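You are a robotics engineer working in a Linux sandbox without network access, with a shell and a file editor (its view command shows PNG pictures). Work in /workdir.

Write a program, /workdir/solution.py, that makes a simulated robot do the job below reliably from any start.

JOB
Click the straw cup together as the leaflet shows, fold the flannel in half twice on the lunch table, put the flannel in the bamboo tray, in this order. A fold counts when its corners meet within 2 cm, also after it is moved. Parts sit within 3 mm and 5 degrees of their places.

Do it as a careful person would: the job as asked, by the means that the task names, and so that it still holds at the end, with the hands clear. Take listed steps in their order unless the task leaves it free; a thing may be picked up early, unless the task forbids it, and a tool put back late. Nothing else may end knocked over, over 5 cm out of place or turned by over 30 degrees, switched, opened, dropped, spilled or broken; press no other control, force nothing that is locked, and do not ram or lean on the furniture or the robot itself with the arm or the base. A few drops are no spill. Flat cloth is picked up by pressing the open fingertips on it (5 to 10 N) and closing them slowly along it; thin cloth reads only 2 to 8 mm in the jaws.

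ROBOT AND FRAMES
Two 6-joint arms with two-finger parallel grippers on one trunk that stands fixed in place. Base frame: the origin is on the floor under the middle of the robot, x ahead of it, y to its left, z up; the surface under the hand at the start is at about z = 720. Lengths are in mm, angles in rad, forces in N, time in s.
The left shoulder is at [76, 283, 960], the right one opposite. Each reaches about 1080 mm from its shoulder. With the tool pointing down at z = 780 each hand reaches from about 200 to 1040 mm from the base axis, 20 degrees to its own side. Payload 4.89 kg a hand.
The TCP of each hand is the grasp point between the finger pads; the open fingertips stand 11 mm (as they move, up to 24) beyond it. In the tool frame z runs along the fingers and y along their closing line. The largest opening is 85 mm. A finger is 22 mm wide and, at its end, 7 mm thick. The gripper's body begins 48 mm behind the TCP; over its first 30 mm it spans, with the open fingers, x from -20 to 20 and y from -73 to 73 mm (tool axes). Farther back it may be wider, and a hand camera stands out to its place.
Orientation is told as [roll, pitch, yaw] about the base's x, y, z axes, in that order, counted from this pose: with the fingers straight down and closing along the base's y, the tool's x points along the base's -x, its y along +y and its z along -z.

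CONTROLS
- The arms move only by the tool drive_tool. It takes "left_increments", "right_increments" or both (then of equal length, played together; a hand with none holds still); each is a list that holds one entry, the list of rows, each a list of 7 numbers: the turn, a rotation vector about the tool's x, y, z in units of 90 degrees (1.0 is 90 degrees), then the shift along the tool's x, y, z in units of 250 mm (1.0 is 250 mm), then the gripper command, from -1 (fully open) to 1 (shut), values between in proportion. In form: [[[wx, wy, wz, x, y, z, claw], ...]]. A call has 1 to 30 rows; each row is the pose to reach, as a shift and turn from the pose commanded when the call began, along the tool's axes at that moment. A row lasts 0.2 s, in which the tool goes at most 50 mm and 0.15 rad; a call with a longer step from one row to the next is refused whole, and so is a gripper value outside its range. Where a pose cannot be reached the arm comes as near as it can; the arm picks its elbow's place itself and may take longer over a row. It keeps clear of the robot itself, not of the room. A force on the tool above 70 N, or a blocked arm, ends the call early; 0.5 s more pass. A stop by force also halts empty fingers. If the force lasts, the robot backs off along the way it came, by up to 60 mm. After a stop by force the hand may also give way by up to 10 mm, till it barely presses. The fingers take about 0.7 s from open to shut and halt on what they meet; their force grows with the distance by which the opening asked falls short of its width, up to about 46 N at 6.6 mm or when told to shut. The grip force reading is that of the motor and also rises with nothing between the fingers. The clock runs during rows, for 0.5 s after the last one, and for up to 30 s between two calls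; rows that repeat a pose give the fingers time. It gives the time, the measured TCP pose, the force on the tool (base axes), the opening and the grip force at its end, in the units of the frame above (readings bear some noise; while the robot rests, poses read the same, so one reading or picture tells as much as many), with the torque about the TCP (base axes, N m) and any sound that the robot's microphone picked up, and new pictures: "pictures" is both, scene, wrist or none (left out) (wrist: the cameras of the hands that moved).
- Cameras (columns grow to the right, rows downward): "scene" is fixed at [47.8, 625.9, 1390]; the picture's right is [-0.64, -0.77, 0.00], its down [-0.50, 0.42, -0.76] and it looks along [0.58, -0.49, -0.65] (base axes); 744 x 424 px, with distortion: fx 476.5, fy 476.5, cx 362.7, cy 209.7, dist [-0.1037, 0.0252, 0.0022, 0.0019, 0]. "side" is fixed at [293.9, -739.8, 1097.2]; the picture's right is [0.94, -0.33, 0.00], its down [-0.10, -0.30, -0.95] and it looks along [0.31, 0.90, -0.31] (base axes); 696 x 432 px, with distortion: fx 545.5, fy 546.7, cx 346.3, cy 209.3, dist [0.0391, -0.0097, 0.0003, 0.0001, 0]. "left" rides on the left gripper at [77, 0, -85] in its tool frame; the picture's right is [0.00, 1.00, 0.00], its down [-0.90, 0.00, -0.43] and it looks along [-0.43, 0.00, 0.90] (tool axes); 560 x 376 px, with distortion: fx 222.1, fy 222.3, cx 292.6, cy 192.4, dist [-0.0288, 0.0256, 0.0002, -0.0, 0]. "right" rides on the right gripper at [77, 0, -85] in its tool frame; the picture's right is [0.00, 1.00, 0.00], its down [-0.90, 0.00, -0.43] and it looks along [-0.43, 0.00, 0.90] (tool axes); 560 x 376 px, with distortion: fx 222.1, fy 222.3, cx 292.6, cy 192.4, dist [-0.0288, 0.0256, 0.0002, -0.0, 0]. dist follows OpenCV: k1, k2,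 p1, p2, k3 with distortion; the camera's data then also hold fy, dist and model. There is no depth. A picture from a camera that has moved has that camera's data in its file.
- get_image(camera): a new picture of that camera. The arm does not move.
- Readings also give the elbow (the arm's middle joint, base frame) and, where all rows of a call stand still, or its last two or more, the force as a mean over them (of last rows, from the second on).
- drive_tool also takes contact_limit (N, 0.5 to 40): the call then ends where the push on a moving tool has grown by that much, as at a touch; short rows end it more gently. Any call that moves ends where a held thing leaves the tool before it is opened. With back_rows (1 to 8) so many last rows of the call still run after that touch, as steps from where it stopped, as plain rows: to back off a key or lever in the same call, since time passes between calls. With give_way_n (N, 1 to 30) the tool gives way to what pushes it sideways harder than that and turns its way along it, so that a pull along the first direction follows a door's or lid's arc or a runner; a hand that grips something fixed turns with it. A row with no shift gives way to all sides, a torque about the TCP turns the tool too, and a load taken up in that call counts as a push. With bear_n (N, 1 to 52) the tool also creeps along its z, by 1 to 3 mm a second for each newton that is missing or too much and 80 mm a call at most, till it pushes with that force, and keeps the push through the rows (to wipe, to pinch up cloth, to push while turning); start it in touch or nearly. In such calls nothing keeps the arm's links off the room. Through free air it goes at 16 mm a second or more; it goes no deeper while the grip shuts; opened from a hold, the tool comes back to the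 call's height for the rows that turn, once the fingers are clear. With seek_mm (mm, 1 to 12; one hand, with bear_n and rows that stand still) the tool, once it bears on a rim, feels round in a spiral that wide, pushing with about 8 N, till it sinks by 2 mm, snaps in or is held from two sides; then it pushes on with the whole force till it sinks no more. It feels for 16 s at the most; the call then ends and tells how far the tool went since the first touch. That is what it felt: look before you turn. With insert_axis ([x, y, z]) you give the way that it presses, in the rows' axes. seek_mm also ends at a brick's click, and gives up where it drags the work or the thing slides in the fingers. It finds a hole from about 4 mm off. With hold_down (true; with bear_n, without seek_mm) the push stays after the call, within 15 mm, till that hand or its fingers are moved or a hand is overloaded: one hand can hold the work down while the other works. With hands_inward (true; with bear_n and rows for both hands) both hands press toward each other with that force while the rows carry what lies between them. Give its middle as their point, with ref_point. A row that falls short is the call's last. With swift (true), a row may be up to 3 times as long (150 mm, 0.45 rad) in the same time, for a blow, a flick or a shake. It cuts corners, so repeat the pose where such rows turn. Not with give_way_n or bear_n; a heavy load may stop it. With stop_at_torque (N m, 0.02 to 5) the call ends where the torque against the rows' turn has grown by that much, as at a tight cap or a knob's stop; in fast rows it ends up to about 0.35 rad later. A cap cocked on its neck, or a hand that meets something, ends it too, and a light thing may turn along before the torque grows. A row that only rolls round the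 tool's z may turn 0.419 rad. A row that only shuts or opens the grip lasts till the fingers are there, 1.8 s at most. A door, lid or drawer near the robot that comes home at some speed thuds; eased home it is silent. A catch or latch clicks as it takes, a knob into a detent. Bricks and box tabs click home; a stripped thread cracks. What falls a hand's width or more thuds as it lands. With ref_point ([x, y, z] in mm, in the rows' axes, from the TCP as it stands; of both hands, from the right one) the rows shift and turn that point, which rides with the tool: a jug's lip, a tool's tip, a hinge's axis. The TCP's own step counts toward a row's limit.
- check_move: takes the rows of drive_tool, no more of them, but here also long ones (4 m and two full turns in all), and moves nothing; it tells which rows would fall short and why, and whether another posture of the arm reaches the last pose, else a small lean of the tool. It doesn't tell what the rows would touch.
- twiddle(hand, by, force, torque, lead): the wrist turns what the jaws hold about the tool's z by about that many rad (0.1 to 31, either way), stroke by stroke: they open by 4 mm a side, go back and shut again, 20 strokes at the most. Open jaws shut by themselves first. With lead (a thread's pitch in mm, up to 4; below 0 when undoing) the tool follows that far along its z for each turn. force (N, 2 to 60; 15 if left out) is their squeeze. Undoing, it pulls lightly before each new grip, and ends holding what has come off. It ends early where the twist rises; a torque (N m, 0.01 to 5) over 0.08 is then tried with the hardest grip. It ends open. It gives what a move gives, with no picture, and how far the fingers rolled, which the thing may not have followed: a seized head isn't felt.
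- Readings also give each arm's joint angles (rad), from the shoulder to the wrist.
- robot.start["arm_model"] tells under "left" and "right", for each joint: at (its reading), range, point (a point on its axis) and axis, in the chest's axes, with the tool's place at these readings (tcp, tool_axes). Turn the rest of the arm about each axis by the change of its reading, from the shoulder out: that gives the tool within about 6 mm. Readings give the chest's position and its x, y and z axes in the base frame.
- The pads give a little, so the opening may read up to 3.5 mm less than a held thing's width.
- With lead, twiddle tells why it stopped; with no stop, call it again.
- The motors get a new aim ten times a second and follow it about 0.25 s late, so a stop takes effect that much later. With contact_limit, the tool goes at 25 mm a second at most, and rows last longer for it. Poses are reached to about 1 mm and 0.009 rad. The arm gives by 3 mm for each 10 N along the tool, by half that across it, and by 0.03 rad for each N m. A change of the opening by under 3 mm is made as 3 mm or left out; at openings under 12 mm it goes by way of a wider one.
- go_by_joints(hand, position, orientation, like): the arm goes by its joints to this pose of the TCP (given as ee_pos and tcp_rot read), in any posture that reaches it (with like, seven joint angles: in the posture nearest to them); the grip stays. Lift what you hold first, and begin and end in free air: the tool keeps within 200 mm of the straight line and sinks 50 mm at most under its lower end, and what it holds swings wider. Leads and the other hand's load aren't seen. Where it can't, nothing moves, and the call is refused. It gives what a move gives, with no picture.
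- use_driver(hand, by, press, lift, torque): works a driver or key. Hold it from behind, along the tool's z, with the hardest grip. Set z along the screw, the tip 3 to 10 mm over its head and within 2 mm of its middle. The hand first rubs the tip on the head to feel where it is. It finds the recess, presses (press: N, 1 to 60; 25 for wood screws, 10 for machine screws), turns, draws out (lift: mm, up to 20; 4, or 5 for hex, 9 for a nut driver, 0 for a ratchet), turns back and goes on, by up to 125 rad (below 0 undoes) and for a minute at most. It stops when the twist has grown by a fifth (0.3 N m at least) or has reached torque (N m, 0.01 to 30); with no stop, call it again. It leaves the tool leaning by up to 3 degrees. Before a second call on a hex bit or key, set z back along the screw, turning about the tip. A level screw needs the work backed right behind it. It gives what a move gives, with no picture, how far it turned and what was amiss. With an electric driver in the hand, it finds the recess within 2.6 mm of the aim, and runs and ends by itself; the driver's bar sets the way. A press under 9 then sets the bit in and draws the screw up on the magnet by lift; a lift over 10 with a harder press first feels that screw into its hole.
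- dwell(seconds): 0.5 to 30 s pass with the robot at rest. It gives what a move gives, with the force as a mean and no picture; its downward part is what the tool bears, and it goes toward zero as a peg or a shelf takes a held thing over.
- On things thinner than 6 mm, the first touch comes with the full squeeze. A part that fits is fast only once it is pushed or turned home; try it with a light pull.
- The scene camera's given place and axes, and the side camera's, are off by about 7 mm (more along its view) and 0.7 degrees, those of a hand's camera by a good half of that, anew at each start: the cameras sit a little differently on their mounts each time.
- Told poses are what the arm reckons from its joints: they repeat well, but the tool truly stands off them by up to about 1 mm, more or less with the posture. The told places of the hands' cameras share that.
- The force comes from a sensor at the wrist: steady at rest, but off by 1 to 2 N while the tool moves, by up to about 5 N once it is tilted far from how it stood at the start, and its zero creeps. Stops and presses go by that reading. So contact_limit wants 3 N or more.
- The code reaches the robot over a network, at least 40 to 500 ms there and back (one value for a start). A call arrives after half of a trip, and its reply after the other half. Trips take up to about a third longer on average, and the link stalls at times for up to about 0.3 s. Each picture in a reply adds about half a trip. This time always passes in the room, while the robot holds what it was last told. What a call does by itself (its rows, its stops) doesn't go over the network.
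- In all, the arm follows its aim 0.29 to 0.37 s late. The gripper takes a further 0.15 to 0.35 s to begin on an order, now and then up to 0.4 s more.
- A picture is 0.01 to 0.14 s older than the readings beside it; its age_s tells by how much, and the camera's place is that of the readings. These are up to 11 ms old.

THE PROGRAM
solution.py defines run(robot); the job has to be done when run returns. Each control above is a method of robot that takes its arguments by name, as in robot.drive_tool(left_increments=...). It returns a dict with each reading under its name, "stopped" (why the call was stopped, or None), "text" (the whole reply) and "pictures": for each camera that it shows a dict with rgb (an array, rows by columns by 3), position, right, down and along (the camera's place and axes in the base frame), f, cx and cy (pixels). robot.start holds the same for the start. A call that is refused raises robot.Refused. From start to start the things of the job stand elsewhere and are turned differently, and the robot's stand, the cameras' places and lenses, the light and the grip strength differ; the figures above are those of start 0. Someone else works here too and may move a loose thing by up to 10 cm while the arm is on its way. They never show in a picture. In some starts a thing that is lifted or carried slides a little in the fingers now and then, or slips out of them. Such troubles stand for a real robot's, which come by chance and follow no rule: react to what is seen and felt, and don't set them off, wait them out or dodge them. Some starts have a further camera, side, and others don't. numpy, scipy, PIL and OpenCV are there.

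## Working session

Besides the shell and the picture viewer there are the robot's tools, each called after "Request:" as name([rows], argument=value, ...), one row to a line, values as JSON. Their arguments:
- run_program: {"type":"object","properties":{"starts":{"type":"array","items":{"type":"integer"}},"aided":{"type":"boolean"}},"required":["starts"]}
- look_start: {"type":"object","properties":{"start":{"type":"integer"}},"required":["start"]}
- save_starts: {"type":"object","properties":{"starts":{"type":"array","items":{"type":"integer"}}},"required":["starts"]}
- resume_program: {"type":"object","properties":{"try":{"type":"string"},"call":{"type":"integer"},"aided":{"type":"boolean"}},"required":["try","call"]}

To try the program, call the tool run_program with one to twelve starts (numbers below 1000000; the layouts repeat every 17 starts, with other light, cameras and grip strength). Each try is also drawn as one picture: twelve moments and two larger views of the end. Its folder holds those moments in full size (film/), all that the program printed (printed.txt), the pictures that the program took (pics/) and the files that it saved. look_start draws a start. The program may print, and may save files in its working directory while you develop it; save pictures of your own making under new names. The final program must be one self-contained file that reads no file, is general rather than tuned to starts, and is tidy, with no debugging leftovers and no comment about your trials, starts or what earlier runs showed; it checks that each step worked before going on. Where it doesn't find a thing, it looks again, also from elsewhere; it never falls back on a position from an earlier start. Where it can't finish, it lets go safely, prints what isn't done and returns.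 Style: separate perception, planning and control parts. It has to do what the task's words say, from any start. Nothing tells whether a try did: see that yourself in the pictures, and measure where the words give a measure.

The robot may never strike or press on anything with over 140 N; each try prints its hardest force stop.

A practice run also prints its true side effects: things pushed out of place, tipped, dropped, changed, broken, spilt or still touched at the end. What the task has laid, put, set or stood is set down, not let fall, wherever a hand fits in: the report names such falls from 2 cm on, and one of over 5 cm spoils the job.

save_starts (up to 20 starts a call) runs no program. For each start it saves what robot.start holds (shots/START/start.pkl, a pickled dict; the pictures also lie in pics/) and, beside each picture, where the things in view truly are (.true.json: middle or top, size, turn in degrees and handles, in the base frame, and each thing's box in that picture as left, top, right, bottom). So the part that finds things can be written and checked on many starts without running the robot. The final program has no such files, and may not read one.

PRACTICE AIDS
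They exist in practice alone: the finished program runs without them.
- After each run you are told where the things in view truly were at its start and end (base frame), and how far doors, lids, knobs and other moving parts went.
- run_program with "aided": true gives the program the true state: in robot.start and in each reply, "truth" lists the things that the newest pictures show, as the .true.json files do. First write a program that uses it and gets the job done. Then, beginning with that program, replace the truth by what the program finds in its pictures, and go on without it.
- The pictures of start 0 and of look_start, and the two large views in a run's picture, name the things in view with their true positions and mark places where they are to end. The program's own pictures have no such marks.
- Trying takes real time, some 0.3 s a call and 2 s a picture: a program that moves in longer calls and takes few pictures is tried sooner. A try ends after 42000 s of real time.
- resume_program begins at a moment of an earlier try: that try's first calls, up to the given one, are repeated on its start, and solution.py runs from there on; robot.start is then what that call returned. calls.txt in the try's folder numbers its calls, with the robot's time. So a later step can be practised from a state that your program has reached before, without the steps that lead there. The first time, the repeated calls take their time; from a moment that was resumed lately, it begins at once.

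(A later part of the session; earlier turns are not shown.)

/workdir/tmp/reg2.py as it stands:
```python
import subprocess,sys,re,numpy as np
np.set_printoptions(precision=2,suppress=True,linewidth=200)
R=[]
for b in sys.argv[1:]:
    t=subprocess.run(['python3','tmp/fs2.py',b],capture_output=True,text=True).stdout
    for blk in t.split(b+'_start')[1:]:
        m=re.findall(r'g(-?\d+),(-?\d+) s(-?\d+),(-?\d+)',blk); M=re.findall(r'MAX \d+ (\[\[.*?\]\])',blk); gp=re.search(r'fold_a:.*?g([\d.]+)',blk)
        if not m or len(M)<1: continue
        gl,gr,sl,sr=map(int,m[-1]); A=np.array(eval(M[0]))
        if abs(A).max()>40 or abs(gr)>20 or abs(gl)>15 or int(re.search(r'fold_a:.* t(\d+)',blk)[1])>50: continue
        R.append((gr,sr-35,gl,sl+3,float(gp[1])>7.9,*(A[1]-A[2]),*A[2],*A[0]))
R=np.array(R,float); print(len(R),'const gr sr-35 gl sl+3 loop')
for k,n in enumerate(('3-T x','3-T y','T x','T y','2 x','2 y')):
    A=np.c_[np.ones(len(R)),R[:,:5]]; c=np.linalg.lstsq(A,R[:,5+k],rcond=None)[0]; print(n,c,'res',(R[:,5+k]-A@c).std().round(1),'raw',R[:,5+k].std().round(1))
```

```bash
cd /workdir; ls; python3 tmp/fs2.py 037; python3 tmp/reg2.py 037
```

```text
pics
runs
shots
solution.py
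src
src_018
src_021
src_023
src_025
src_028
src_029
src_030
src_032
src_033
src_035
start0
tmp
037_start289 0(53,50) 
   spread: (0.38 y217 t55) (0.41 y66 t52) f4/-0 g4.0 f4/-1 g6.5 (0.99 y29 t12 [301,292,296,308]r9) (0.99 y29 t12 [301,292,296,308]r9) 
   fold_o: SLIDE (1.0 y66 t13 [305,290,303,306]r7) f4/-0 f5/-1 g3.6 z16,12 g-3,5 s11,38 t36 [318,147,299,148]r10 
   fold_a: f7/-0 g6.8 MAX 15 [[-3,10],[-5,-5],[-5,4]] z[3,10,15,25] t38 [149,158,150,148]r9 
   put_in: f14/-1 g12.1 MAX 16 [[-5,14],[-16,3],[-12,4]] z[8,13,20,25] t39 [155,149,157,152]r9
037_start290 1(45,50) 
   spread: (0.38 y217 t55) (0.39 y70 t53) f5/0 g3.6 f4/-0 g5.6 (1.0 y100 t11 [296,296,296,297]r8) (1.0 y100 t11 [296,296,296,297]r8) 
   fold_o: SLIDE (1.0 y76 t11 [298,297,298,290]r8) f5/-1 f5/0 g2.8 z17,18 g-7,2 s7,36 t29 [300,142,295,145]r9 
   fold_a: f7/-1 g6.4 MAX 9 [[-5,7],[-4,5],[-3,4]] z[3,7,13,23] t38 [155,151,137,147]r6 
   put_in: f13/-1 g11.6 MAX 12 [[-12,-3],[-8,2],[0,2]] z[10,22,25,30] t45 [164,153,153,156]r15
037_start291 2(45,62) 
   spread: (0.35 y164 t54) (0.38 y17 t49) f10/-0 g4.1 f5/0 g4.8 (1.0 y22 t10 [293,297,298,297]r7) (1.0 y22 t10 [293,297,298,297]r7) 
   fold_o: f5/0 f5/-0 g2.2 z23,15 g-8,6 s2,30 t28 [300,146,302,146]r11 
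   fold_a: f8/0 g8.1 MAX 22 [[-2,6],[-1,22],[-6,17]] z[3,8,6,21] t38 [162,155,155,139]r7 
   put_in: f14/-0 g10.7 MAX 26 [[-5,7],[-8,25],[-3,18]] z[3,9,3,16] t33 [150,151,162,151]r15 f13/-0 g11.5 MAX 49 [[-21,19],[-31,38],[-20,25]] z[8,8,8,15] t38 [150,158,167,156]r19
037_start292 3(39,62) 
   spread: (0.38 y167 t55) (0.42 y16 t50) f5/-0 g4.8 f4/-1 g6.0 (1.0 y22 t12 [292,298,297,296]r7) (1.0 y22 t12 [292,298,297,296]r7) 
   fold_o: f4/-1 f5/-0 g4.0 z17,12 g2,7 s-1,31 t30 [291,144,298,144]r9 
   fold_a: f6/-1 g6.4 MAX 16 [[3,0],[2,16],[-1,6]] z[3,8,7,19] t39 [157,150,159,143]r9 
   put_in: f13/-1 g12.0 MAX 19 [[2,1],[-8,17],[2,4]] z[8,13,9,21] t37 [148,154,146,154]r13
037_start294 5(53,50) 
   spread: (0.36 y213 t55) (0.4 y74 t50) f4/-0 g4.1 f4/-1 g6.3 (1.0 y85 t11 [296,299,298,295]r10) (1.0 y85 t11 [296,299,298,295]r10) 
   fold_o: f4/-1 f4/-1 g4.1 z25,15 g-10,2 s3,31 t28 [302,143,298,147]r13 
   fold_a: f6/-1 g8.9 MAX 21 [[-4,8],[-10,19],[-1,20]] z[3,10,12,22] t38 [153,155,156,153]r5 
   put_in: f13/-1 g9.6 MAX 21 [[-5,9],[-13,17],[-4,20]] z[3,10,9,16] t38 [151,156,155,153]r4 f13/-1 g11.8 MAX 22 [[-6,10],[-16,16],[-8,17]] z[8,13,15,20] t42 [156,150,154,149]r7
037_start295 6(45,50) 
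   spread: (0.37 y216 t55) (0.41 y63 t51) f5/-0 g3.6 f3/-0 g6.0 (1.0 y58 t10 [298,298,298,297]r7) 
   fold_o: f4/-0 f5/-0 g2.9 z17,14 g-6,1 s6,30 t25 [304,146,299,144]r11 
   fold_a: f7/-0 g6.8 MAX 9 [[-5,6],[-9,3],[-3,2]] z[3,8,14,22] t35 [152,160,141,152]r5 
   put_in: f14/-1 g11.7 MAX 16 [[-5,14],[-10,12],[1,4]] z[8,10,17,23] t35 [156,150,157,156]r9
037_start300 11(45,62) 
   spread: (0.38 y117 t55) (0.41 y-36 t51) f5/0 g4.1 f3/-0 g6.0 (1.0 y-38 t11 [294,298,296,295]r7) (1.0 y-38 t11 [294,298,296,295]r7) 
   fold_o: f4/-0 f6/0 g2.9 z14,14 g0,4 s-3,30 t27 [290,145,300,144]r9 
   fold_a: f7/-0 g6.7 MAX 15 [[1,-3],[2,12],[1,1]] z[3,8,8,23] t37 [159,152,153,142]r7 
   put_in: f14/-1 g12.0 MAX 21 [[-2,-1],[-9,13],[0,-5]] z[8,13,12,23] t36 [149,153,151,164]r18
037_start301 12(39,62) 
   spread: (0.37 y268 t55) (0.41 y108 t52) f5/-0 g4.2 f4/0 g6.1 (1.0 y121 t11 [297,302,303,301]r7) (1.0 y121 t11 [297,302,303,301]r7) 
   fold_o: f5/0 f4/-0 g3.4 z23,13 g-6,6 s2,28 t25 [306,147,304,148]r9 
   fold_a: f7/0 g5.3 MAX 19 [[-1,6],[-3,2],[-17,8]] z[3,11,16,20] t35 [149,161,154,147]r6 
   put_in: f14/-0 g11.8 MAX 18 [[-5,10],[-14,11],[-15,9]] z[14,14,19,26] t41 [157,155,161,165]r13
037_start302 13(53,50) 
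   spread: (0.38 y167 t55) (0.42 y8 t50) f4/-0 g5.3 f4/-1 g4.8 (1.0 y3 t11 [296,295,298,299]r5) (1.0 y3 t11 [296,295,298,299]r5) 
   fold_o: f5/-0 f5/-0 g4.0 z13,12 g2,5 s2,28 t27 [294,143,299,146]r8 
   fold_a: f7/-1 g7.3 MAX 16 [[3,2],[1,16],[4,2]] z[3,8,9,24] t37 [165,150,151,146]r9 
   put_in: f14/-1 g12.3 MAX 24 [[-4,2],[-18,16],[-6,-4]] z[8,13,19,20] t36 [148,151,158,164]r18
037_start303 14(45,50) 
   spread: (0.36 y117 t55) (0.4 y-32 t51) f4/-0 g3.6 f3/-1 g5.7 (0.99 y-51 t12 [296,299,299,299]r8) (0.99 y-51 t12 [296,299,299,299]r8) 
   fold_o: f4/-1 f4/-0 g2.3 z15,12 g-1,1 s0,35 t39 [299,144,303,148]r9 
   fold_a: f6/-1 g7.6 MAX 20 [[-1,1],[3,-19],[-1,-3]] z[3,10,14,24] t39 [142,155,145,148]r8 
   put_in: f13/-2 g11.1 MAX 21 [[0,6],[-4,-15],[1,-6]] z[8,15,20,24] t42 [163,152,156,149]r9
037_start304 15(45,62) 
   spread: (0.36 y215 t55) (0.41 y62 t51) f5/-0 g3.9 f4/-0 g6.4 (1.0 y95 t11 [294,297,295,294]r10) (1.0 y95 t11 [294,297,295,294]r10) 
   fold_o: SLIDE (0.99 y71 t11 [296,296,299,291]r10) f5/-1 f5/-0 g2.8 z16,19 g-3,1 s5,31 t24 [299,138,296,146]r10 
   fold_a: f7/-1 g7.3 MAX 12 [[-3,5],[-3,8],[-4,12]] z[3,8,14,23] t36 [147,153,150,145]r6 
   put_in: f13/-1 g10.4 MAX 7 [[2,3],[0,4],[-2,7]] z[3,8,14,20] t34 [146,152,153,139]r7 f13/-1 g13.7 MAX 13 [[0,9],[-8,10],[-7,6]] z[8,12,18,26] t32 [162,151,156,152]r9
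037_start305 16(39,62) 
   spread: (0.38 y117 t55) (0.42 y-32 t50) f4/-0 g3.6 f4/-0 g5.2 (1.0 y-40 t12 [295,300,298,298]r6) (1.0 y-40 t12 [295,300,298,298]r6) 
   fold_o: f5/0 f5/-0 g2.4 z18,19 g-2,1 s2,32 t24 [299,145,297,144]r8 
   fold_a: f7/0 g5.2 MAX 18 [[1,4],[-5,6],[-16,9]] z[3,9,14,20] t40 [136,164,151,142]r9 
   put_in: f15/-0 g12.8 MAX 97 [[-15,15],[-22,17],[-95,-18]] z[8,11,17,55] t55 [157,159,168,150]r16
12 const gr sr-35 gl sl+3 loop
3-T x [  3.33   1.21   0.37  -1.06  -1.03 -12.35] res 5.0 raw 6.2
3-T y [-6.8   0.75 -1.46  1.12  0.4   7.18] res 6.0 raw 8.4
T x [-0.78 -0.64  0.09  1.48  0.37 11.56] res 5.0 raw 6.0
T y [-0.14 -0.04 -0.6  -0.11  0.44 12.75] res 3.4 raw 6.5
2 x [ 0.23  0.26 -0.11  0.56 -0.18  1.25] res 0.8 raw 2.7
2 y [-2.24  0.14 -0.06 -0.33  0.76  1.3 ] res 0.9 raw 3.5
```

```bash
cd /workdir; cat src/f_clothplan.py; cat src/i_flannel.py
```

```text
# ---------------------------------------------------------------------------
# Planning: the flannel
# ---------------------------------------------------------------------------

def fingertips_at(place, axes, gap, side=None):
    """The pose that puts the middle of the fingertips, or the pad of the finger on one side, at a place."""
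    if side is not None:
        place = place - axes[:, 1] * np.sign(axes[:, 1] @ side) * gap / 2
    return Way(place - axes[:, 2] * finger_reach(gap), axes)


@dataclass
class Pinch:
    """Open fingers for the cloth: the inner one pins it at a spot, the outer one turns its edge up."""
    spot: np.ndarray
    outward: np.ndarray
    yaw: float
    opening: float
    thickness: float    # by how much the inner finger is likely to stand higher
    lean: float = 30.0  # the most that the wrist leans

    def turned(self, angle):
        return replace(self, outward=turn(Z, angle) @ self.outward, yaw=self.yaw + angle)

    def leaning(self, place, lean, gap):
        """The hand with the inner fingertip at a place and the wrist leaned outward."""
        return fingertips_at(place, leaned(pointing_down(self.yaw), self.outward, lean), gap, -self.outward)

    def pose(self, inner, outer, gap):
        """The hand with its fingertips at these heights, as far as a moderate lean allows."""
        lean = np.degrees(np.arcsin(np.clip((inner - outer) / (gap + 7), -1, 1))).clip(-self.lean, self.lean)
        return self.leaning(at(self.spot, inner), lean, gap)

    def closing(self, inner, outer):
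        """Rows that shut the fingers with their tips kept at these heights.

        They go slowly, so that the inner one stays on its spot however much they lag behind the arm.
        """
        steps = int(self.opening / 3.2)
        asked = np.repeat(np.linspace(self.opening, 0, steps + 1), 2)
        actual = self.opening * (1 - (np.arange(len(asked)) - 1.5) / (2 * steps))
        return [self.pose(inner, outer, gap)._replace(opening=order)
                for order, gap in zip(asked, actual.clip(min(self.thickness, 11), self.opening))]

    def opening_up(self, place, lean, gap, opening):
        """Rows that open the fingers with the inner one kept at a place."""
        asked = list(np.linspace(gap + 4, opening, 5)) + [opening] * 2
        return [self.leaning(place + .05 * i * Z, lean, actual)._replace(opening=order)
                for i, (order, actual) in enumerate(zip(asked, [gap] + asked))]

    def letting_go(self, place):
        """The ways that leave the cloth at a place."""
        return (self.opening_up(place, CARRYING_LEAN, 12, 70)
                + [self.leaning(place + 50 * Z, CARRYING_LEAN, 70)])


def corner_pinch(tips, centre, side, base):
    """Along the diagonal of the right (side -1) or left (1) one of two corners.

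    Of the two ways to hold the hand, it takes the one that leaves the corner untwisted when the cloth is laid.
    """
    tip = tips[side > 0]
    inward = unit(tip.inward + unit(centre - tip.place))
    hem_is_far = np.cross(tips[1].place - tips[0].place, centre - tips[0].place)[2] > 0
    yaw = heading(inward) + 90 * side * (1 if hem_is_far else -1)
    if abs(wrap(yaw - heading(tip.place - base))) > 155:
        yaw += 180
    return Pinch(tip.place + CORNER_FLAP * inward, -inward, yaw, CORNER_FLAP + 22, thickness=5)


def laying_ways(scene, y, side):
    """One hand's way to lower the hanging cloth past the table's edge and draw it flat onto the top.

    side is 1 for the left hand and -1 for the right one.
    """
    course = ((-20, 330, 90, 0), (-20, 210, 90, 0), (75, 180, 80, 0), (190, 100, 65, 0),
              (268, 65, 50, 0), (320, 58, 45, 0), (308, 34, 45, 8))
    return [Way(np.array([scene.edge + ahead, y - side * slack, z]), pointing_down(-side * yaw))
            for ahead, z, yaw, slack in course]


def smoothing_ways(held, side):
    """From the end of the laying: the fingers open, and the inner one strokes the corner out flat."""
    outward = towards(45 * side)
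    return ([Way(held.place + (8 + i) * outward, None, 24) for i in range(3)]
            + [Way(held.place + away * outward + up * Z) for away, up in ((20, -2.5), (55, -2.5), (60, 90))])


class Fold:
    """One hand's part in a fold that brings a place on the cloth's edge to a goal.

    The fingers take a flap there, at a slant to the fold's direction. At the goal the rear finger pins the
    cloth while the front one lets the flap drop; then the rear one brushes over it.
    """

    def __init__(self, start, goal, flap, slant, thickness, wanted_yaw, arch):
        outward, self.onward = towards(heading(start - goal) + slant), towards(heading(goal - start) - slant)
        self.pinch = Pinch(start - flap * outward, outward, nearest_yaw(outward, wanted_yaw), flap + 12, thickness, 7)
        self.end = at(goal - flap * self.onward, 3 + 1.5 * thickness)
        self.flap, self.spin, self.arch = flap, -2 * slant, arch

    def over(self):
        """The arch to just above the goal."""
        pinch, ways = self.pinch, []
        for t, offset in zip(np.linspace(0, 1, 9)[1:], self.arch):
            place = at(pinch.spot + (self.end - pinch.spot) * (1 - np.cos(np.pi * t)) / 2, self.end[2]) + offset
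            lean = (1 - t) * pinch.lean - t * PINNING_LEAN
            ways.append(pinch.turned(self.spin * t).leaning(place, lean, pinch.thickness))
        return ways

    def out(self):
        """Pin, open slowly, brush and rise."""
        gap, wide = self.pinch.thickness, self.flap + 12
        hand, pin = replace(self.pinch.turned(self.spin), outward=self.onward), self.end - gap * self.onward
        asked = np.r_[0, 0, 0, np.arange(gap + 3.5, wide, 3.5), wide, wide]
        lift = np.r_[6, 2, np.zeros(len(asked) - 2)]
        rows = [hand.leaning(pin + z * Z, PINNING_LEAN, max(actual, gap))._replace(opening=order)
                for order, actual, z in zip(asked, np.r_[0, asked], lift)]
        return rows + [hand.leaning(pin + away * self.flap * self.onward + up * Z, PINNING_LEAN, wide)
                       for away, up in ((0, 11 + 1.2 * gap), (.9, 13 + 1.2 * gap), (.9, 90))]


def aimed(corners, place, aim):
    """A place shifted by an aim: toward the robot and to the left, along the cloth's sides."""
    leftward = unit(corners[0] - corners[1])
    return place + aim[0] * np.cross(Z, leftward) + aim[1] * leftward


def first_fold(corners, side):
    """For the left (side 1) or the right (-1) hand: the far hem goes onto the near one."""
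    near, far = (corners[0], corners[3]) if side > 0 else (corners[1], corners[2])
    arch = np.outer(FIRST_ARCH, Z) - side * np.outer(BOW[side], Y)
    return Fold(far, aimed(corners, near, FIRST_FOLD_AIM[side]), FIRST_FLAP, side * 45, 4, -70 * side, arch)


def second_fold(strip):
    """The strip's right end goes onto its left end."""
    corners = [strip.outermost(towards(strip.heading + side * 135), 6) for side in (1, -1)]
    left, right = (aimed(corners, corner, (-SECOND_HOLD, 0)) for corner in corners)
    return Fold(right, aimed(corners, left, SECOND_FOLD_AIM), SECOND_FLAP, 0, 8, 0, np.outer(SECOND_ARCH, Z))


def corner_scoop(patch, facing):
    """The scoop along the packet's diagonal at the corner where the flannel's four corners meet."""
    outward = towards(facing + wrap(patch.heading + 45 - facing, 90))
    spot = patch.outermost(outward, 16) - SCOOP_DEPTH * outward
    return Pinch(spot, outward, nearest_yaw(outward, 0), WIDE_OPEN, thickness=18)


def beyond_rim(points, tray):
    """How far the outermost of these points lies outside the tray."""
    return np.abs((points - tray.centre) @ turn(Z, tray.heading))[..., :2].max() - TRAY_SIDE / 2


def drag_to_tray(scoop, z, packet_centre, tray):
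    """The way that draws the packet, corner first, into the tray; the way out; the corner's heading then."""
    start, facing = at(scoop.spot, 0), heading(scoop.outward)
    course = heading(tray.centre - packet_centre)
    arrival = course + wrap(tray.heading + 45 - course, 90)
    end = at(tray.centre, 0) + turn(Z, arrival - facing) @ (start - packet_centre)
    lead = distance(start, end) / 2.5
    knots = np.array([start, start + lead * towards((course + facing) / 2), end - lead * towards(arrival), end])
    drag = []
    for t in np.linspace(0, 1, 13)[1:]:
        place = np.array([(1 - t) ** 3, 3 * (1 - t) ** 2 * t, 3 * (1 - t) * t ** 2, t ** 3]) @ knots
        lift = min(CARRYING_HEIGHT, 25 + 1.5 * distance(place, start), RELEASE_LIFT + distance(place, end))
        turned = scoop.turned(wrap(arrival - facing) * min(1, 1.25 * t))
        drag.append(turned.leaning(at(place, z + lift), CARRYING_LEAN, 16))
    return drag, turned.letting_go(at(end, z + RELEASE_LIFT)), arrival


# ---------------------------------------------------------------------------
# The job: the flannel
# ---------------------------------------------------------------------------

class FlannelJob:
    """Both hands spread the flannel and fold it once; the left one folds it again and takes it to the tray."""

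    def __init__(self, rig, scene):
        self.rig, self.scene, self.left, self.right = rig, scene, rig.left, rig.right
        self.sides = {rig.left: 1, rig.right: -1}
        self.patch = None           # the flannel as last seen
        self.laid = False           # once it has been, its near hem is the one that hung free
        self.facing = 135.0         # heading from its middle to where its four corners meet once it is folded

    def spot(self, ahead, aside=0.0, z=0.0):
        """A place counted from the table's edge and the middle of the free strip."""
        return np.array([self.scene.edge + ahead, self.scene.cloth_line + aside, z])

    def park(self, arm):
        side = self.sides[arm]
        place = self.spot(200, 308, 250) if arm is self.left else self.spot(170, -452, 260)
        if side * (arm.aim.place[1] - place[1]) < -30 or arm.aim.place[2] < TRAVEL_LEVEL:
            arm.go(*arm.over_to(Way(place, pointing_down(0), WIDE_OPEN)))

    def look_down(self, arm, place, height):
        self.park(self.right if arm is self.left else self.left)
        return arm.look(*arm.over_to(camera_on(place, height, arm.base), 150))

    def observe(self, arm, near, level=3.0, height=420.0):
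        """Find the whole flannel, from above; level is how high its outline lies."""
        for shift in (0, 0, 0, 200 * Y, -400 * Y):
            patch = find_flannel(self.look_down(arm, near + shift, height), self.scene.edge, level)
            if patch and patch.whole:
                self.patch = patch
                return patch
            near, height = patch.centre if patch else near + shift, min(height + 35, 470)
        raise Trouble('the flannel is not to be seen as a whole')

    def feel_heights(self, arm, pinch):
        """Touch down with one fingertip after the other; gives the heights of the inner and the outer one."""
        def touch(inner, outer):
            start = replace(pinch, lean=30).pose(inner, outer, pinch.opening)
            arm.go(start._replace(opening=pinch.opening), step=10)
            if not arm.touch(start.place - 35 * Z, 3.5, step=3):
                raise Trouble('the fingers met nothing where the flannel should be')
            return np.array([inner, outer]) + arm.tcp[2] - start.place[2]

        inner, _ = touch(pinch.thickness + 14, 22)
        _, outer = touch(inner + 14, min(inner - pinch.thickness, 5) + 6)
        return inner, outer

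    def find_footing(self, arm, pinch, steps):
        """Feel the heights; where the outer finger lands on the board or on the cloth, step off it."""
        inner, outer = self.feel_heights(arm, pinch)
        for _ in range(steps):
            if outer > 2.5:
                arm.shift(15 * Z)
                if self.scene.inset(pinch.spot + (pinch.opening + 7) * pinch.outward)[0] > -15:
                    pinch.opening -= 6
                else:
                    pinch.spot = pinch.spot + 7 * pinch.outward
                inner, outer = self.feel_heights(arm, pinch)
        if outer > (2.5 if steps else BOARD_THICKNESS + 3):
            raise Trouble('the outer finger does not get down to the table')
        return inner, outer

    def pinch(self, pinches, force=10.0, steps=2):
        """Set the open fingers on the cloth and close them along it; gives the height of the cloth's top."""
        drive = self.rig.drive
        drive({arm: arm.over_to(p.pose(p.thickness + 30, 38, p.opening)._replace(opening=p.opening), 130)
               for arm, p in pinches.items()})
        heights = {arm: self.find_footing(arm, p, steps) for arm, p in pinches.items()}
        drive({arm: pinches[arm].closing(inner - GIVE * force - .7, outer - GIVE * force)
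               for arm, (inner, outer) in heights.items()}, hold=1, lenient=True)
        drive({arm: [Way(arm.aim.place + 15 * Z)] for arm in pinches}, step=10)
        self.check_hold(*pinches)
        return max(inner for inner, _ in heights.values())

    @staticmethod
    def check_hold(*arms):
        if min(arm.gap for arm in arms) < .6:
            raise Trouble('the flannel is not between the fingers')

    def slide(self, arm, start, goal, spin=0.0):
        """Push the cloth over the table under the open fingertips."""
        arm.go(*arm.over_to(Way(at(start, 75), pointing_down(70), WIDE_OPEN)))
        if not arm.touch(at(start, 8), 4):
            raise Trouble('the fingers met nothing where the flannel should be')
        z = arm.tcp[2] - 1.5
        arm.go(Way(at(start, z)), Way(at(goal, z), pointing_down(70 + spin)), Way(at(goal, z + 4)), step=20)
        arm.shift(50 * Z)

    def corners_to_lift(self):
        """Two neighbouring corners, the right one first, after bringing them within reach of both hands."""
        tray = self.find_tray() if self.laid else None
        self.observe(self.left, self.patch.centre if self.patch else self.spot(250, 128))
        goal = self.spot(180, -27)
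        for remaining in (3, 2, 1, 0):
            pairs = self.patch.corner_pairs(-X if self.laid else X)
            if not pairs:
                raise Trouble('the flannel shows no two corners')
            right, left = sorted(pairs[0], key=lambda tip: tip.place[1])
            askew = heading(left.place - right.place) - 90
            crowding = max(0, FINGER_ROOM - beyond_rim(left.place, tray)) if tray else 0
            if not remaining or abs(askew) < 50 and distance(self.patch.centre, goal) < 90 and not crowding:
                return right, left
            if abs(askew) < 50 and crowding:
                self.slide(self.left, self.patch.centre, self.patch.centre - (crowding + 12) * Y)
            else:
                self.slide(self.left, self.patch.centre, goal, np.clip(-askew, -45, 45))
            self.observe(self.left, goal + 25 * X, height=380)

    def lay_out(self):
        """Lift the flannel by two corners, let it hang out and draw it flat onto the table."""
        drive = self.rig.drive
        tips = self.corners_to_lift()
        self.park(self.left)
        for arm in (self.right, self.left):
            self.pinch({arm: corner_pinch(tips, self.patch.centre, self.sides[arm], arm.base)}, 9, steps=0)
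        drive({arm: [Way(at(arm.aim.place, 160), pointing_down(arm.yaw)),
                     Way(self.spot(155, side * 95, 350), pointing_down(-70 * side))]
               for arm, side in self.sides.items()}, step=35)
        drive({arm: [Way(self.spot(155, side * 165, 350))] for arm, side in self.sides.items()},
              step=3, contact_limit=3)
        self.check_hold(*self.sides)
        drive({arm: laying_ways(self.scene, arm.tcp[1] - 3 * side, side) for arm, side in self.sides.items()}, step=28)
        drive({arm: smoothing_ways(arm.aim, side) for arm, side in self.sides.items()}, step=20)
        self.laid = True

    def lies_neatly(self, folds):
        """Look whether the flannel lies as it should after so many folds."""
        ahead, aside, level, height = ((225, -12, 3, 420), (95, 110, 5, 330), (105, 105, 12, 300))[folds]
        return self.observe(self.right, self.spot(ahead, aside), level, height).is_neat(folds)

    def keep_to_the_strip(self):
        """Draw a flat flannel that has come to lie near the board or the tray back to the middle."""
        astray = self.scene.cloth_line - self.patch.centre[1]
        if abs(astray) > ASTRAY:
            start = self.patch.centre + np.sign(astray) * .4 * CLOTH_SIDE * Y
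            self.slide(self.right, start, start + astray * Y)
            if not self.lies_neatly(0):
                raise Trouble('the flannel does not lie flat')

    def turn_over(self, folds):
        """Carry out the hands' parts in a fold."""
        self.pinch({arm: fold.pinch for arm, fold in folds.items()}, 11)
        self.rig.drive({arm: fold.over() for arm, fold in folds.items()}, step=20)
        self.check_hold(*folds)
        self.rig.drive({arm: fold.out() for arm, fold in folds.items()}, step=20)

    def fold_once(self):
        """Carry the far hem over onto the near one."""
        self.keep_to_the_strip()
        self.turn_over({arm: first_fold(self.patch.corners(), side) for arm, side in self.sides.items()})

    def fold_again(self):
        """Carry the strip's right end over onto its left end."""
        self.park(self.right)
        self.turn_over({self.left: second_fold(self.patch)})

    def fold(self):
        """Lay out, fold and fold again; a look after each step tells whether to go on, repeat it or begin anew."""
        steps, done = (self.lay_out, self.fold_once, self.fold_again), 0
        for _ in range(9):
            with suppress(Trouble):
                persist(self.rig, steps[done], 1)
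            done = next((count for count in (done + 1, done) if count and self.lies_neatly(count - 1)), 0)
            if done == len(steps):
                return
        raise Trouble('it does not come to lie neatly')

    def find_tray(self):
        near = self.spot(235, 338, TRAY_RIM)
        for shift, height in ((0, 400), (-60 * X, 440), (80 * Y + 60 * X, 440)):
            view = self.look_down(self.left, near + shift, height)
            tray = find_rectangle([view], (TRAY_SIDE,) * 2, near, 180)
            if tray:
                return tray
        raise Trouble('the tray is nowhere to be seen')

    def scoop_up(self):
        """Get all four layers of the packet's open corner between the fingers; gives the scoop and its level."""
        arm = self.left
        for remaining in (2, 1, 0):
            self.park(self.right)
            scoop = corner_scoop(self.patch, self.facing)
            level = self.pinch({arm: scoop}) - 1.5
            arm.go(scoop.leaning(at(scoop.spot, level + 25), CARRYING_LEAN, 16), step=10, hold=1)
            if arm.gap > FOUR_LAYERS or not remaining:
                return scoop, level
            arm.go(*scoop.letting_go(at(scoop.spot, level + 4)), step=20)
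            self.observe(self.right, self.patch.centre, 12, 300)

    def carry_to_tray(self):
        """Draw the packet by its open corner, so that the layers cannot shift there, into the tray; gives the tray."""
        arm = self.left
        tray = self.find_tray()
        scoop, level = self.scoop_up()
        drag, out, facing = drag_to_tray(scoop, level, self.patch.centre, tray)
        arm.go(*drag, step=22)
        self.check_hold(arm)
        arm.go(*out, step=20)
        self.facing, tray = facing, self.find_tray()
        if beyond_rim(self.observe(arm, tray.centre, 12, 300).centre, tray) > -20:
            raise Trouble('the flannel does not come to lie in the tray')
        return tray

    def put_in_tray(self):
        tray = persist(self.rig, self.carry_to_tray, 3, lambda: self.observe(self.left, self.patch.centre, 12, 300))
        if beyond_rim(self.patch.border, tray) > 15:
            raise Trouble('the flannel hangs over the rim')
        if not self.patch.is_neat(2):
            raise Trouble('the flannel has come apart on the way')
```

```bash
cd /workdir; cat src/a_head.py; cat tmp/var.py; cat tmp/peek.py; cat tmp/fs2.py; cat tmp/build.py
```

```text
"""Assemble the straw cup, fold the flannel twice and put it in the bamboo tray.

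Lengths are in mm and angles in degrees. x and y are those of the robot's base;
z is the height above the table top.
"""
import re
from collections import namedtuple
from contextlib import suppress
from dataclasses import dataclass, replace
from functools import partial
from itertools import combinations, product

import cv2
import numpy as np
from scipy.ndimage import map_coordinates
from scipy.optimize import least_squares
from scipy.spatial.transform import Rotation

# ---------------------------------------------------------------------------
# What is known of the robot and the things
# ---------------------------------------------------------------------------

TABLE_HEIGHT = 720.0
WIDE_OPEN = 85.0
CAMERA_PLACE = np.array([77.0, 0.0, -85.0])     # in the tool frame
SHOULDER_LEVEL, WRIST_LENGTH, WRIST_REACH = 240.0, 242.0, 897.0
GIVE = .3                                       # mm for each N along the tool
TRAVEL_LEVEL = 215.0

BOARD_SIDES, BOARD_THICKNESS = (165.0, 230.0), 8.0
HANDLE_MIDDLE, HANDLE_TOP = 55.0, 72.0
STAND_TOP = 45.0
CLICK_FORCE, SEATING_FORCE, SIDEWAYS_FORCE = 52.0, 22.0, 14.0

TRAY_SIDE, TRAY_RIM = 204.0, 18.0
CLOTH_SIDE = 292.0
FOUR_LAYERS = 9.8                               # the least that they read in the jaws
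CORNER_FLAP, FIRST_FLAP, SECOND_FLAP, SCOOP_DEPTH = 52.0, 34.0, 53.0, 81.0  # cloth taken between the fingers
# Where a fold sets its corner down, toward the robot and to the left of the corner below. The right one of the
# first fold stays short, because the second fold takes that layer round the inner, shorter way.
FIRST_FOLD_AIM = {1: (0.0, 15.0), -1: (4.0, 20.0)}
SECOND_FOLD_AIM = (-1.0, 12.0)
# A fold's arch in eight steps: the heights above its end, and how far each hand of the first one bows inward.
FIRST_ARCH = (37, 55, 65, 60, 42, 24, 15, 12)
SECOND_ARCH = (39, 55, 66, 69, 64, 51, 33, 12)
BOW = {1: (2, 4, 7, 9, 10, 7, 3, 0), -1: (7, 18, 31, 43, 45, 34, 13, 0)}
SECOND_HOLD = 62.0                              # how far from the near hem the second fold takes hold
RELEASE_LIFT = 22.0                             # of the packet's corner, so that the finger drags no layer along
PINNING_LEAN, CARRYING_LEAN = -12.0, -10.0
FINGER_ROOM = 42.0                              # that a pinch needs between a corner and the tray
ASTRAY = 23.0                                   # how far off the middle of the free strip the flat cloth may lie
CARRYING_HEIGHT = 120.0                         # at which the hanging packet clears the tray's rim

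X, Y, Z = np.eye(3)


@dataclass(frozen=True)
class Kind:
    """A round part of the cup."""
    name: str
    section: tuple      # closed outline (radius, height), outer wall first
    creases: tuple      # corners of the section that show as edges from above
    colours: tuple      # ranges: least and most hue, least and most saturation
    seat: float         # height of its foot in the finished cup
    entry: float        # height of its foot where it starts to engage
    grip_at: float      # height of the fingertips above its foot
    grip_width: float
    opening: float      # jaws before the grip
    hidden: float = 0   # height below which something else usually covers it
    clicks: bool = False
    contrast: tuple = None      # for a pale part: the mix of red, green and blue in which it stands out
    coloured: float = 0         # height below which its upright wall takes on the table's colour

    @property
    def height(self):
        return max(h for _, h in self.section)

    @property
    def radius(self):
        return max(r for r, _ in self.section)


HOLDER = Kind('holder', ((0, 0), (34, 0), (34, 46), (30.5, 46), (30.5, 8), (0, 8)), (2, 3),
              ((150, 186, .2, 1),), seat=0, entry=0, grip_at=44, grip_width=6, opening=44, hidden=14)
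LINER = Kind('liner', ((0, 0), (30, 0), (30, 90), (27.5, 90), (27.5, 3), (0, 3)), (2, 3),
             ((0, 360, 0, .27),), seat=8, entry=46, grip_at=66, grip_width=60, opening=82, hidden=56,
             contrast=(0, 0, 1), coloured=89)
BAND = Kind('band', ((30.5, 0), (33.5, 0), (33.5, 14), (30.5, 14)), (),
            ((250, 320, .16, 1),), seat=46, entry=98, grip_at=3, grip_width=67, opening=85)
LID = Kind('lid', ((4.5, 0), (33, 0), (33, 14), (11, 14), (11, 28), (4.5, 28)), (5,),
           ((45, 66, .45, 1), (41, 66, .6, 1), (38, 66, .78, 1)),
           seat=89, entry=98, grip_at=15.5, grip_width=22, opening=48, clicks=True)
STRAW = Kind('straw', ((0, 0), (4, 0), (4, 100), (8, 100), (8, 114), (4, 114), (4, 124), (0, 124)), (),
             ((186, 225, .2, 1),), seat=17, entry=117, grip_at=101, grip_width=16, opening=38, hidden=42,
             contrast=(-1, 0, 1), coloured=100)
MOUTHPIECE = Kind('mouthpiece', ((0, 0), (7.4, 0), (7.4, 16), (4.5, 30), (0, 30)), (),
                  ((322, 368, .2, 1),), seat=131, entry=141, grip_at=2.5, grip_width=15, opening=38, clicks=True)
COVER = Kind('cover', ((0, 0), (14.5, 0), (14.5, 65), (12, 68), (0, 68)), (),
             ((68, 125, .25, 1),), seat=101, entry=117, grip_at=40, grip_width=29, opening=52, clicks=True)
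PARTS = (LINER, BAND, LID, STRAW, MOUTHPIECE, COVER)    # in the leaflet's order


class Trouble(Exception):
    """A step cannot be finished."""


# ---------------------------------------------------------------------------
# Geometry
# ---------------------------------------------------------------------------

def unit(v):
    v = np.asarray(v, float)
    return v / np.maximum(np.linalg.norm(v, axis=-1, keepdims=True), 1e-9)


def distance(a, b):
    """Distance as seen from above."""
    return float(np.hypot(a[0] - b[0], a[1] - b[1]))


def at(point, z):
    return np.array([point[0], point[1], z], float)


def heading(v):
    return float(np.degrees(np.arctan2(v[1], v[0])))


def towards(angle):
    return np.array([np.cos(np.radians(angle)), np.sin(np.radians(angle)), 0.0])


def wrap(angle, period=360):
    return (angle + period / 2) % period - period / 2


def turn(axis, angle):
    return Rotation.from_rotvec(unit(axis) * np.radians(angle)).as_matrix()


def angle_between(a, b):
    return float(np.degrees(np.arccos(np.clip(unit(a) @ unit(b), -1, 1))))


def frame_on(axis):
    """Axes (as columns) whose third is the given one."""
    first = unit(np.cross(Y if abs(axis[1]) < .9 else X, axis))
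    return np.column_stack([first, np.cross(axis, first), axis])


def pointing_down(yaw):
    """Tool axes with the fingers down; the camera is on the side of -towards(yaw)."""
    return turn(Z, yaw) @ np.diag([-1.0, 1.0, -1.0])


def leaned(axes, side, angle):
    """The tool axes with the wrist leaned toward a side."""
    return turn(np.cross(Z, side), angle) @ axes


def finger_reach(gap):
    """How far the fingertips stand beyond the TCP at this opening."""
    return 24 - 57.15 * (1 - np.sqrt(1 - (gap / 114.3 - .103) ** 2))


def hand_boxes(gap):
    """Boxes (low corner, high corner) in the tool frame that cover camera, body, knuckles and fingers."""
    half, tip = gap / 2, finger_reach(gap)
    boxes = [((35, -28, -125), (105, 28, -72)),
             ((-40, -64, -170), (40, 64, -78)),
             ((-20, -half - 31, -78), (20, half + 31, -48))]
    for low, high, width, start, end in ((0, 9, 11, tip - 22, tip), (0, 15, 12, tip - 40, tip - 22),
                                         (0, 31, 20, -48, tip - 40)):
        boxes += [((-width, half + low, start), (width, half + high, end)),
                  ((-width, -half - high, start), (width, -half - low, end))]
    return np.array(boxes, float)


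def box_corners(boxes):
    return boxes[:, :1] + np.array(list(product((0, 1), repeat=3))) * (boxes[:, 1:] - boxes[:, :1])


@dataclass(frozen=True)
class Body:
    """A part at a place: the middle of its foot and the direction of its axis."""
    kind: Kind
    foot: np.ndarray
    axis: np.ndarray

    def point(self, height):
        return self.foot + self.axis * height

    @property
    def middle(self):
        return self.point(self.kind.height / 2)

    @property
    def tilt(self):
        return angle_between(self.axis, Z)

    @property
    def lying(self):
        return self.tilt > 40

    @property
    def lowest_seen(self):
        """Its height from which on nothing is likely to cover it."""
        return 0 if self.lying else self.kind.hidden

    def surface(self, spacing=5.0, lowest=0.0):
        """Points spread over its walls."""
        rings, section = [], np.array(self.kind.section, float)
        for a, b in zip(section, np.roll(section, -1, 0)):
            count = int(np.ceil(np.linalg.norm(b - a) / spacing))
            for r, h in a + np.outer((np.arange(count) + .5) / count, b - a):
                if h >= lowest:
                    t = np.linspace(0, 2 * np.pi, max(6, int(2 * np.pi * r / spacing)), endpoint=False)
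                    rings.append(np.column_stack([r * np.cos(t), r * np.sin(t), np.full(len(t), h)]))
        return self.foot + np.vstack(rings) @ frame_on(self.axis).T

    def coloured_surface(self, spacing, lowest):
        return self.surface(spacing, lowest if self.lying else max(lowest, self.kind.coloured))

    def carried(self, origin, axes):
        """The body, given in a frame, in the coordinates that the frame is given in."""
        return Body(self.kind, origin + axes @ self.foot, axes @ self.axis)

    def seen_from(self, origin, axes):
        return Body(self.kind, (self.foot - origin) @ axes, self.axis @ axes)



_CAP = 400
_ORDER = [0, 1, 2, 3, 5, 6, 11, 12, 13, 14, 15, 16]
def _variant(k):
    i = _ORDER.index(k) if k in _ORDER else 0
    f, h = ((53, 50), (45, 50), (45, 62), (39, 62))[i % 4]
    V = dict(SECOND_FLAP=f, SECOND_HOLD=h, SECOND_FOLD_AIM=(-1, 12 - .45 * (53 - f)))
    globals().update(V); log('VAR', k, (f, h))

def _fn():
    import sys
    fn = []; f = sys._getframe()
    while f: fn.append(f.f_code.co_name); f = f.f_back
    return set(fn)
_play5 = Rig._play
def _play6(s, poses, lenient, **o):
    fn = _fn()
    on = _T and fn & {'carry_to_tray', 'turn_over'} and not {'look_down', 'feel_heights', 'park'} & fn and 'pictures' not in o
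    if on: o['pictures'] = 'wrist'
    r = _play5(s, poses, lenient, **o)
    if on and any('flannel' in t['name'] for t in s.readings.get('truth', [])): _cloth('peek')
    return r
Rig._play = _play6
_rfc = Rig._rows_for_a_call
def _rfc2(arm, rows):
    fn = _fn(); n = _rfc(arm, rows)
    return min(n, 7) if _T and 'fold_once' in fn and 'turn_over' in fn and 'pinch' not in fn else n
Rig._rows_for_a_call = staticmethod(_rfc2)
import sys,glob,re,numpy as np
for d in sorted(glob.glob(f'/workdir/runs/{sys.argv[1]}_start*')):
    L=open(d+'/log.txt').read().split('\n'); out=[]; stage=None; prev=''; var=''
    for l in L:
        if l.startswith('VAR'): var=re.sub(r"[{}' ]|FIRST_FOLD_|CORNER_","",l[4:])
        m=re.match(r'>> (spread|lay_out|fold_once|tuck_in|fold_again|put_in_tray)',l)
        if l.startswith('>> pinch') and stage=='tuck_in': m=[0,'fold_again']
        elif l.startswith('>> fold_again') and '>> tuck_in' in L: m=None
        if l.startswith('>> slide') and stage=='fold_once': out.append('SLIDE')
        if m: stage=m[1].replace('lay_out','spread'); out.append('\n   '+stage[:6]+':'); first=True
        if not stage: continue
        if l.startswith('<< feel'): out.append('f'+'/'.join(f'{float(x):.0f}' for x in re.findall(r'-?\d+\.\d+',l)))
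        if l.startswith('<< pinch'): out.append('g'+re.search(r' g([\d.]+)/',prev)[1])
        if l.startswith('!! ') and not l.startswith('!! pinch'): out.append('!!'+l.split(':')[-1][-22:])
        if re.match(r'   [\d.]+ [lr] n',l): prev=l
        if l.startswith('<< observe'): obs=l
        if l.startswith('   CLOTH seen'):
            C=np.array(eval(re.search(r'\[\[.*?\]\]',l)[0])); top=re.search(r'top ([\d.]+)',l)[1]; op=re.search(r'open ([\d.]+)',l)[1]
            sides=re.search(r'sides (\[.*?\]) rag (\d+)',obs); s=str([int(x) for x in eval(sides[1])]).replace(' ','')+'r'+sides[2]
            if stage=='spread':
                c0=C.mean(0); idx=[int(np.argmax((C-c0)@d)) for d in ([1,1,0],[1,-1,0],[-1,-1,0],[-1,1,0])]
                if int(sys.argv[1])<23: idx=idx[::-1]
            else: C=C[idx]
            if stage=='spread' or float(op)>.8: out.append(f'({op} y{C[:,1].mean():.0f} t{top[:-2]}'+(f' {s}' if float(op)>.8 else '')+')')
            elif stage in('fold_once','tuck_in'): out.append(f'z{C[0,2]:.0f},{C[1,2]:.0f} g{C[3,0]-C[0,0]:.0f},{C[2,0]-C[1,0]:.0f} s{C[0,1]-C[3,1]:.0f},{C[1,1]-C[2,1]:.0f} t{top[:-2]} {s}')
            elif stage=='put_in_tray' and first and int(sys.argv[1])<24: first=False
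            else:
                c=np.array(eval(re.search(r' c (\[.*?\])',l)[1])); n=C[:,:2].mean(0)-c; a=np.arctan2(n[1],n[0])-np.radians(135)
                D=(C[[0,1,2],:2]-C[3,:2])@np.array([[np.cos(a),-np.sin(a)],[np.sin(a),np.cos(a)]])*[-1,1]
                out.append(f"MAX {l.split('max ')[1]} {str(D.round().astype(int).tolist()).replace(' ','')} z{str(C[[3,0,1,2],2].astype(int).tolist()).replace(' ','')} t{top[:-2]} {s}")
    print(d.split('/')[-1],var,' '.join(out))
import glob,sys
src=''.join(open(f).read() for f in sorted(glob.glob('/workdir/src/[a-y]_*.py')))
for extra in sys.argv[1:]: src+=open(f'/workdir/tmp/{extra}.py').read()
open('/workdir/solution.py','w').write(src); compile(src,'solution.py','exec'); print(len(src.split('\n')),'lines')
```

```bash
cd /workdir; python3 tmp/pk2.py 037; cat tmp/pk2.py; ls runs | tail -30
```

```text
289 ['VAR 0 (53, 50)']
   table 15[[-4,1],[5,5],[-3,-7],[2,1]] carried 10[[-4,2],[6,2],[-3,-1],[1,-2]] released 16[[-10,1],[3,9],[5,-7],[2,-3]]
   pats
290 ['VAR 1 (45, 50)']
   table 9[[-5,-1],[4,1],[1,0],[0,0]] carried 10[[-6,1],[4,2],[1,0],[0,-3]] released 12[[-4,3],[3,-7],[3,-1],[-3,4]]
   pats
291 ['VAR 2 (45, 62)']
292 ['VAR 3 (39, 62)']
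   table 16[[-3,-5],[-5,-2],[7,8],[1,-1]] carried 15[[-5,3],[-7,0],[8,1],[4,-3]] released 19[[-5,-3],[-5,-1],[13,4],[-3,1]]
   pats
294 ['VAR 5 (53, 50)']
295 ['VAR 6 (45, 50)']
   table 9[[-5,1],[3,2],[3,-3],[-1,0]] carried 9[[-6,1],[4,1],[4,0],[-2,-2]] released 16[[-8,-3],[5,4],[8,-1],[-6,1]]
   pats
300 ['VAR 11 (45, 62)']
   table 15[[-1,-3],[-4,-4],[6,8],[-1,-1]] carried 12[[-2,3],[-5,0],[7,3],[0,-6]] released 21[[-3,0],[-2,-2],[12,6],[-6,-4]]
   pats
301 ['VAR 12 (39, 62)']
   table 19[[-6,1],[-2,5],[-3,0],[11,-5]] carried 19[[-6,4],[-1,2],[-3,1],[10,-7]] released 18[[-11,1],[-1,4],[6,-2],[6,-3]]
   pats
302 ['VAR 13 (53, 50)']
   table 16[[-2,-5],[-3,-1],[9,7],[-3,-1]] carried 18[[-3,3],[-2,0],[11,2],[-6,-5]] released 24[[-8,1],[-3,1],[16,3],[-5,-5]]
   pats
303 ['VAR 14 (45, 50)']
   table 20[[4,4],[5,4],[-11,-9],[2,1]] carried 12[[3,3],[3,2],[-6,-4],[0,-2]] released 21[[1,3],[4,9],[-3,-11],[-2,-1]]
   pats
304 ['VAR 15 (45, 62)']
305 ['VAR 16 (39, 62)']
   table 18[[-7,1],[-4,4],[1,0],[10,-5]] carried 17[[-7,1],[-5,2],[2,0],[10,-3]] released 97[[-21,25],[0,21],[5,17],[17,-63]]
   pats
import sys,glob,re,numpy as np
for d in sorted(glob.glob(f'/workdir/runs/{sys.argv[1]}_start*')):
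    L=open(d+'/log.txt').read().split('\n'); stage=None; out=[]
    for l in L:
        m=re.match(r'>> (lay_out|fold_once|fold_again|put_in_tray)',l)
        if m: stage=m[1]
        if l.startswith('<< observe') and stage=='put_in_tray': break
        if re.match(r'   [\d.]+ [lr] n',l): prev=l
        if l.startswith('   CLOTH'):
            C=np.array(eval(re.search(r'\[\[.*?\]\]',l)[0]))
            if stage=='lay_out': c0=C.mean(0); idx=[int(np.argmax((C-c0)@d)) for d in ([-1,1,0],[1,1,0],[1,-1,0],[-1,-1,0])]
            elif stage=='put_in_tray' and 'peek' in l:
                C=C[idx]; y=np.radians(float(re.search(r' y(-?\d+)',prev)[1]))
                R=np.array([[np.cos(y),-np.sin(y),0],[np.sin(y),np.cos(y),0],[0,0,1]]); D=(C-C.mean(0))@R
                out.append(f"{max(np.hypot(*(a-b)[:2]) for a in C for b in C):.0f}"+str(D[:,:2].round().astype(int).tolist()).replace(' ',''))
    print(d[-3:],[l for l in L if l.startswith('VAR')])
    if len(out)>6:
        print('   table',out[0],'carried',out[5],'released',out[6]); print('   pats',*out[8:])
035_start266
035_start267
035_start268
035_start269
035_start270
035_start271
036_start272
036_start273
036_start274
036_start275
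036_start277
036_start278
036_start283
036_start284
036_start285
036_start286
036_start287
036_start288
037_start289
037_start290
037_start291
037_start292
037_start294
037_start295
037_start300
037_start301
037_start302
037_start303
037_start304
037_start305
```

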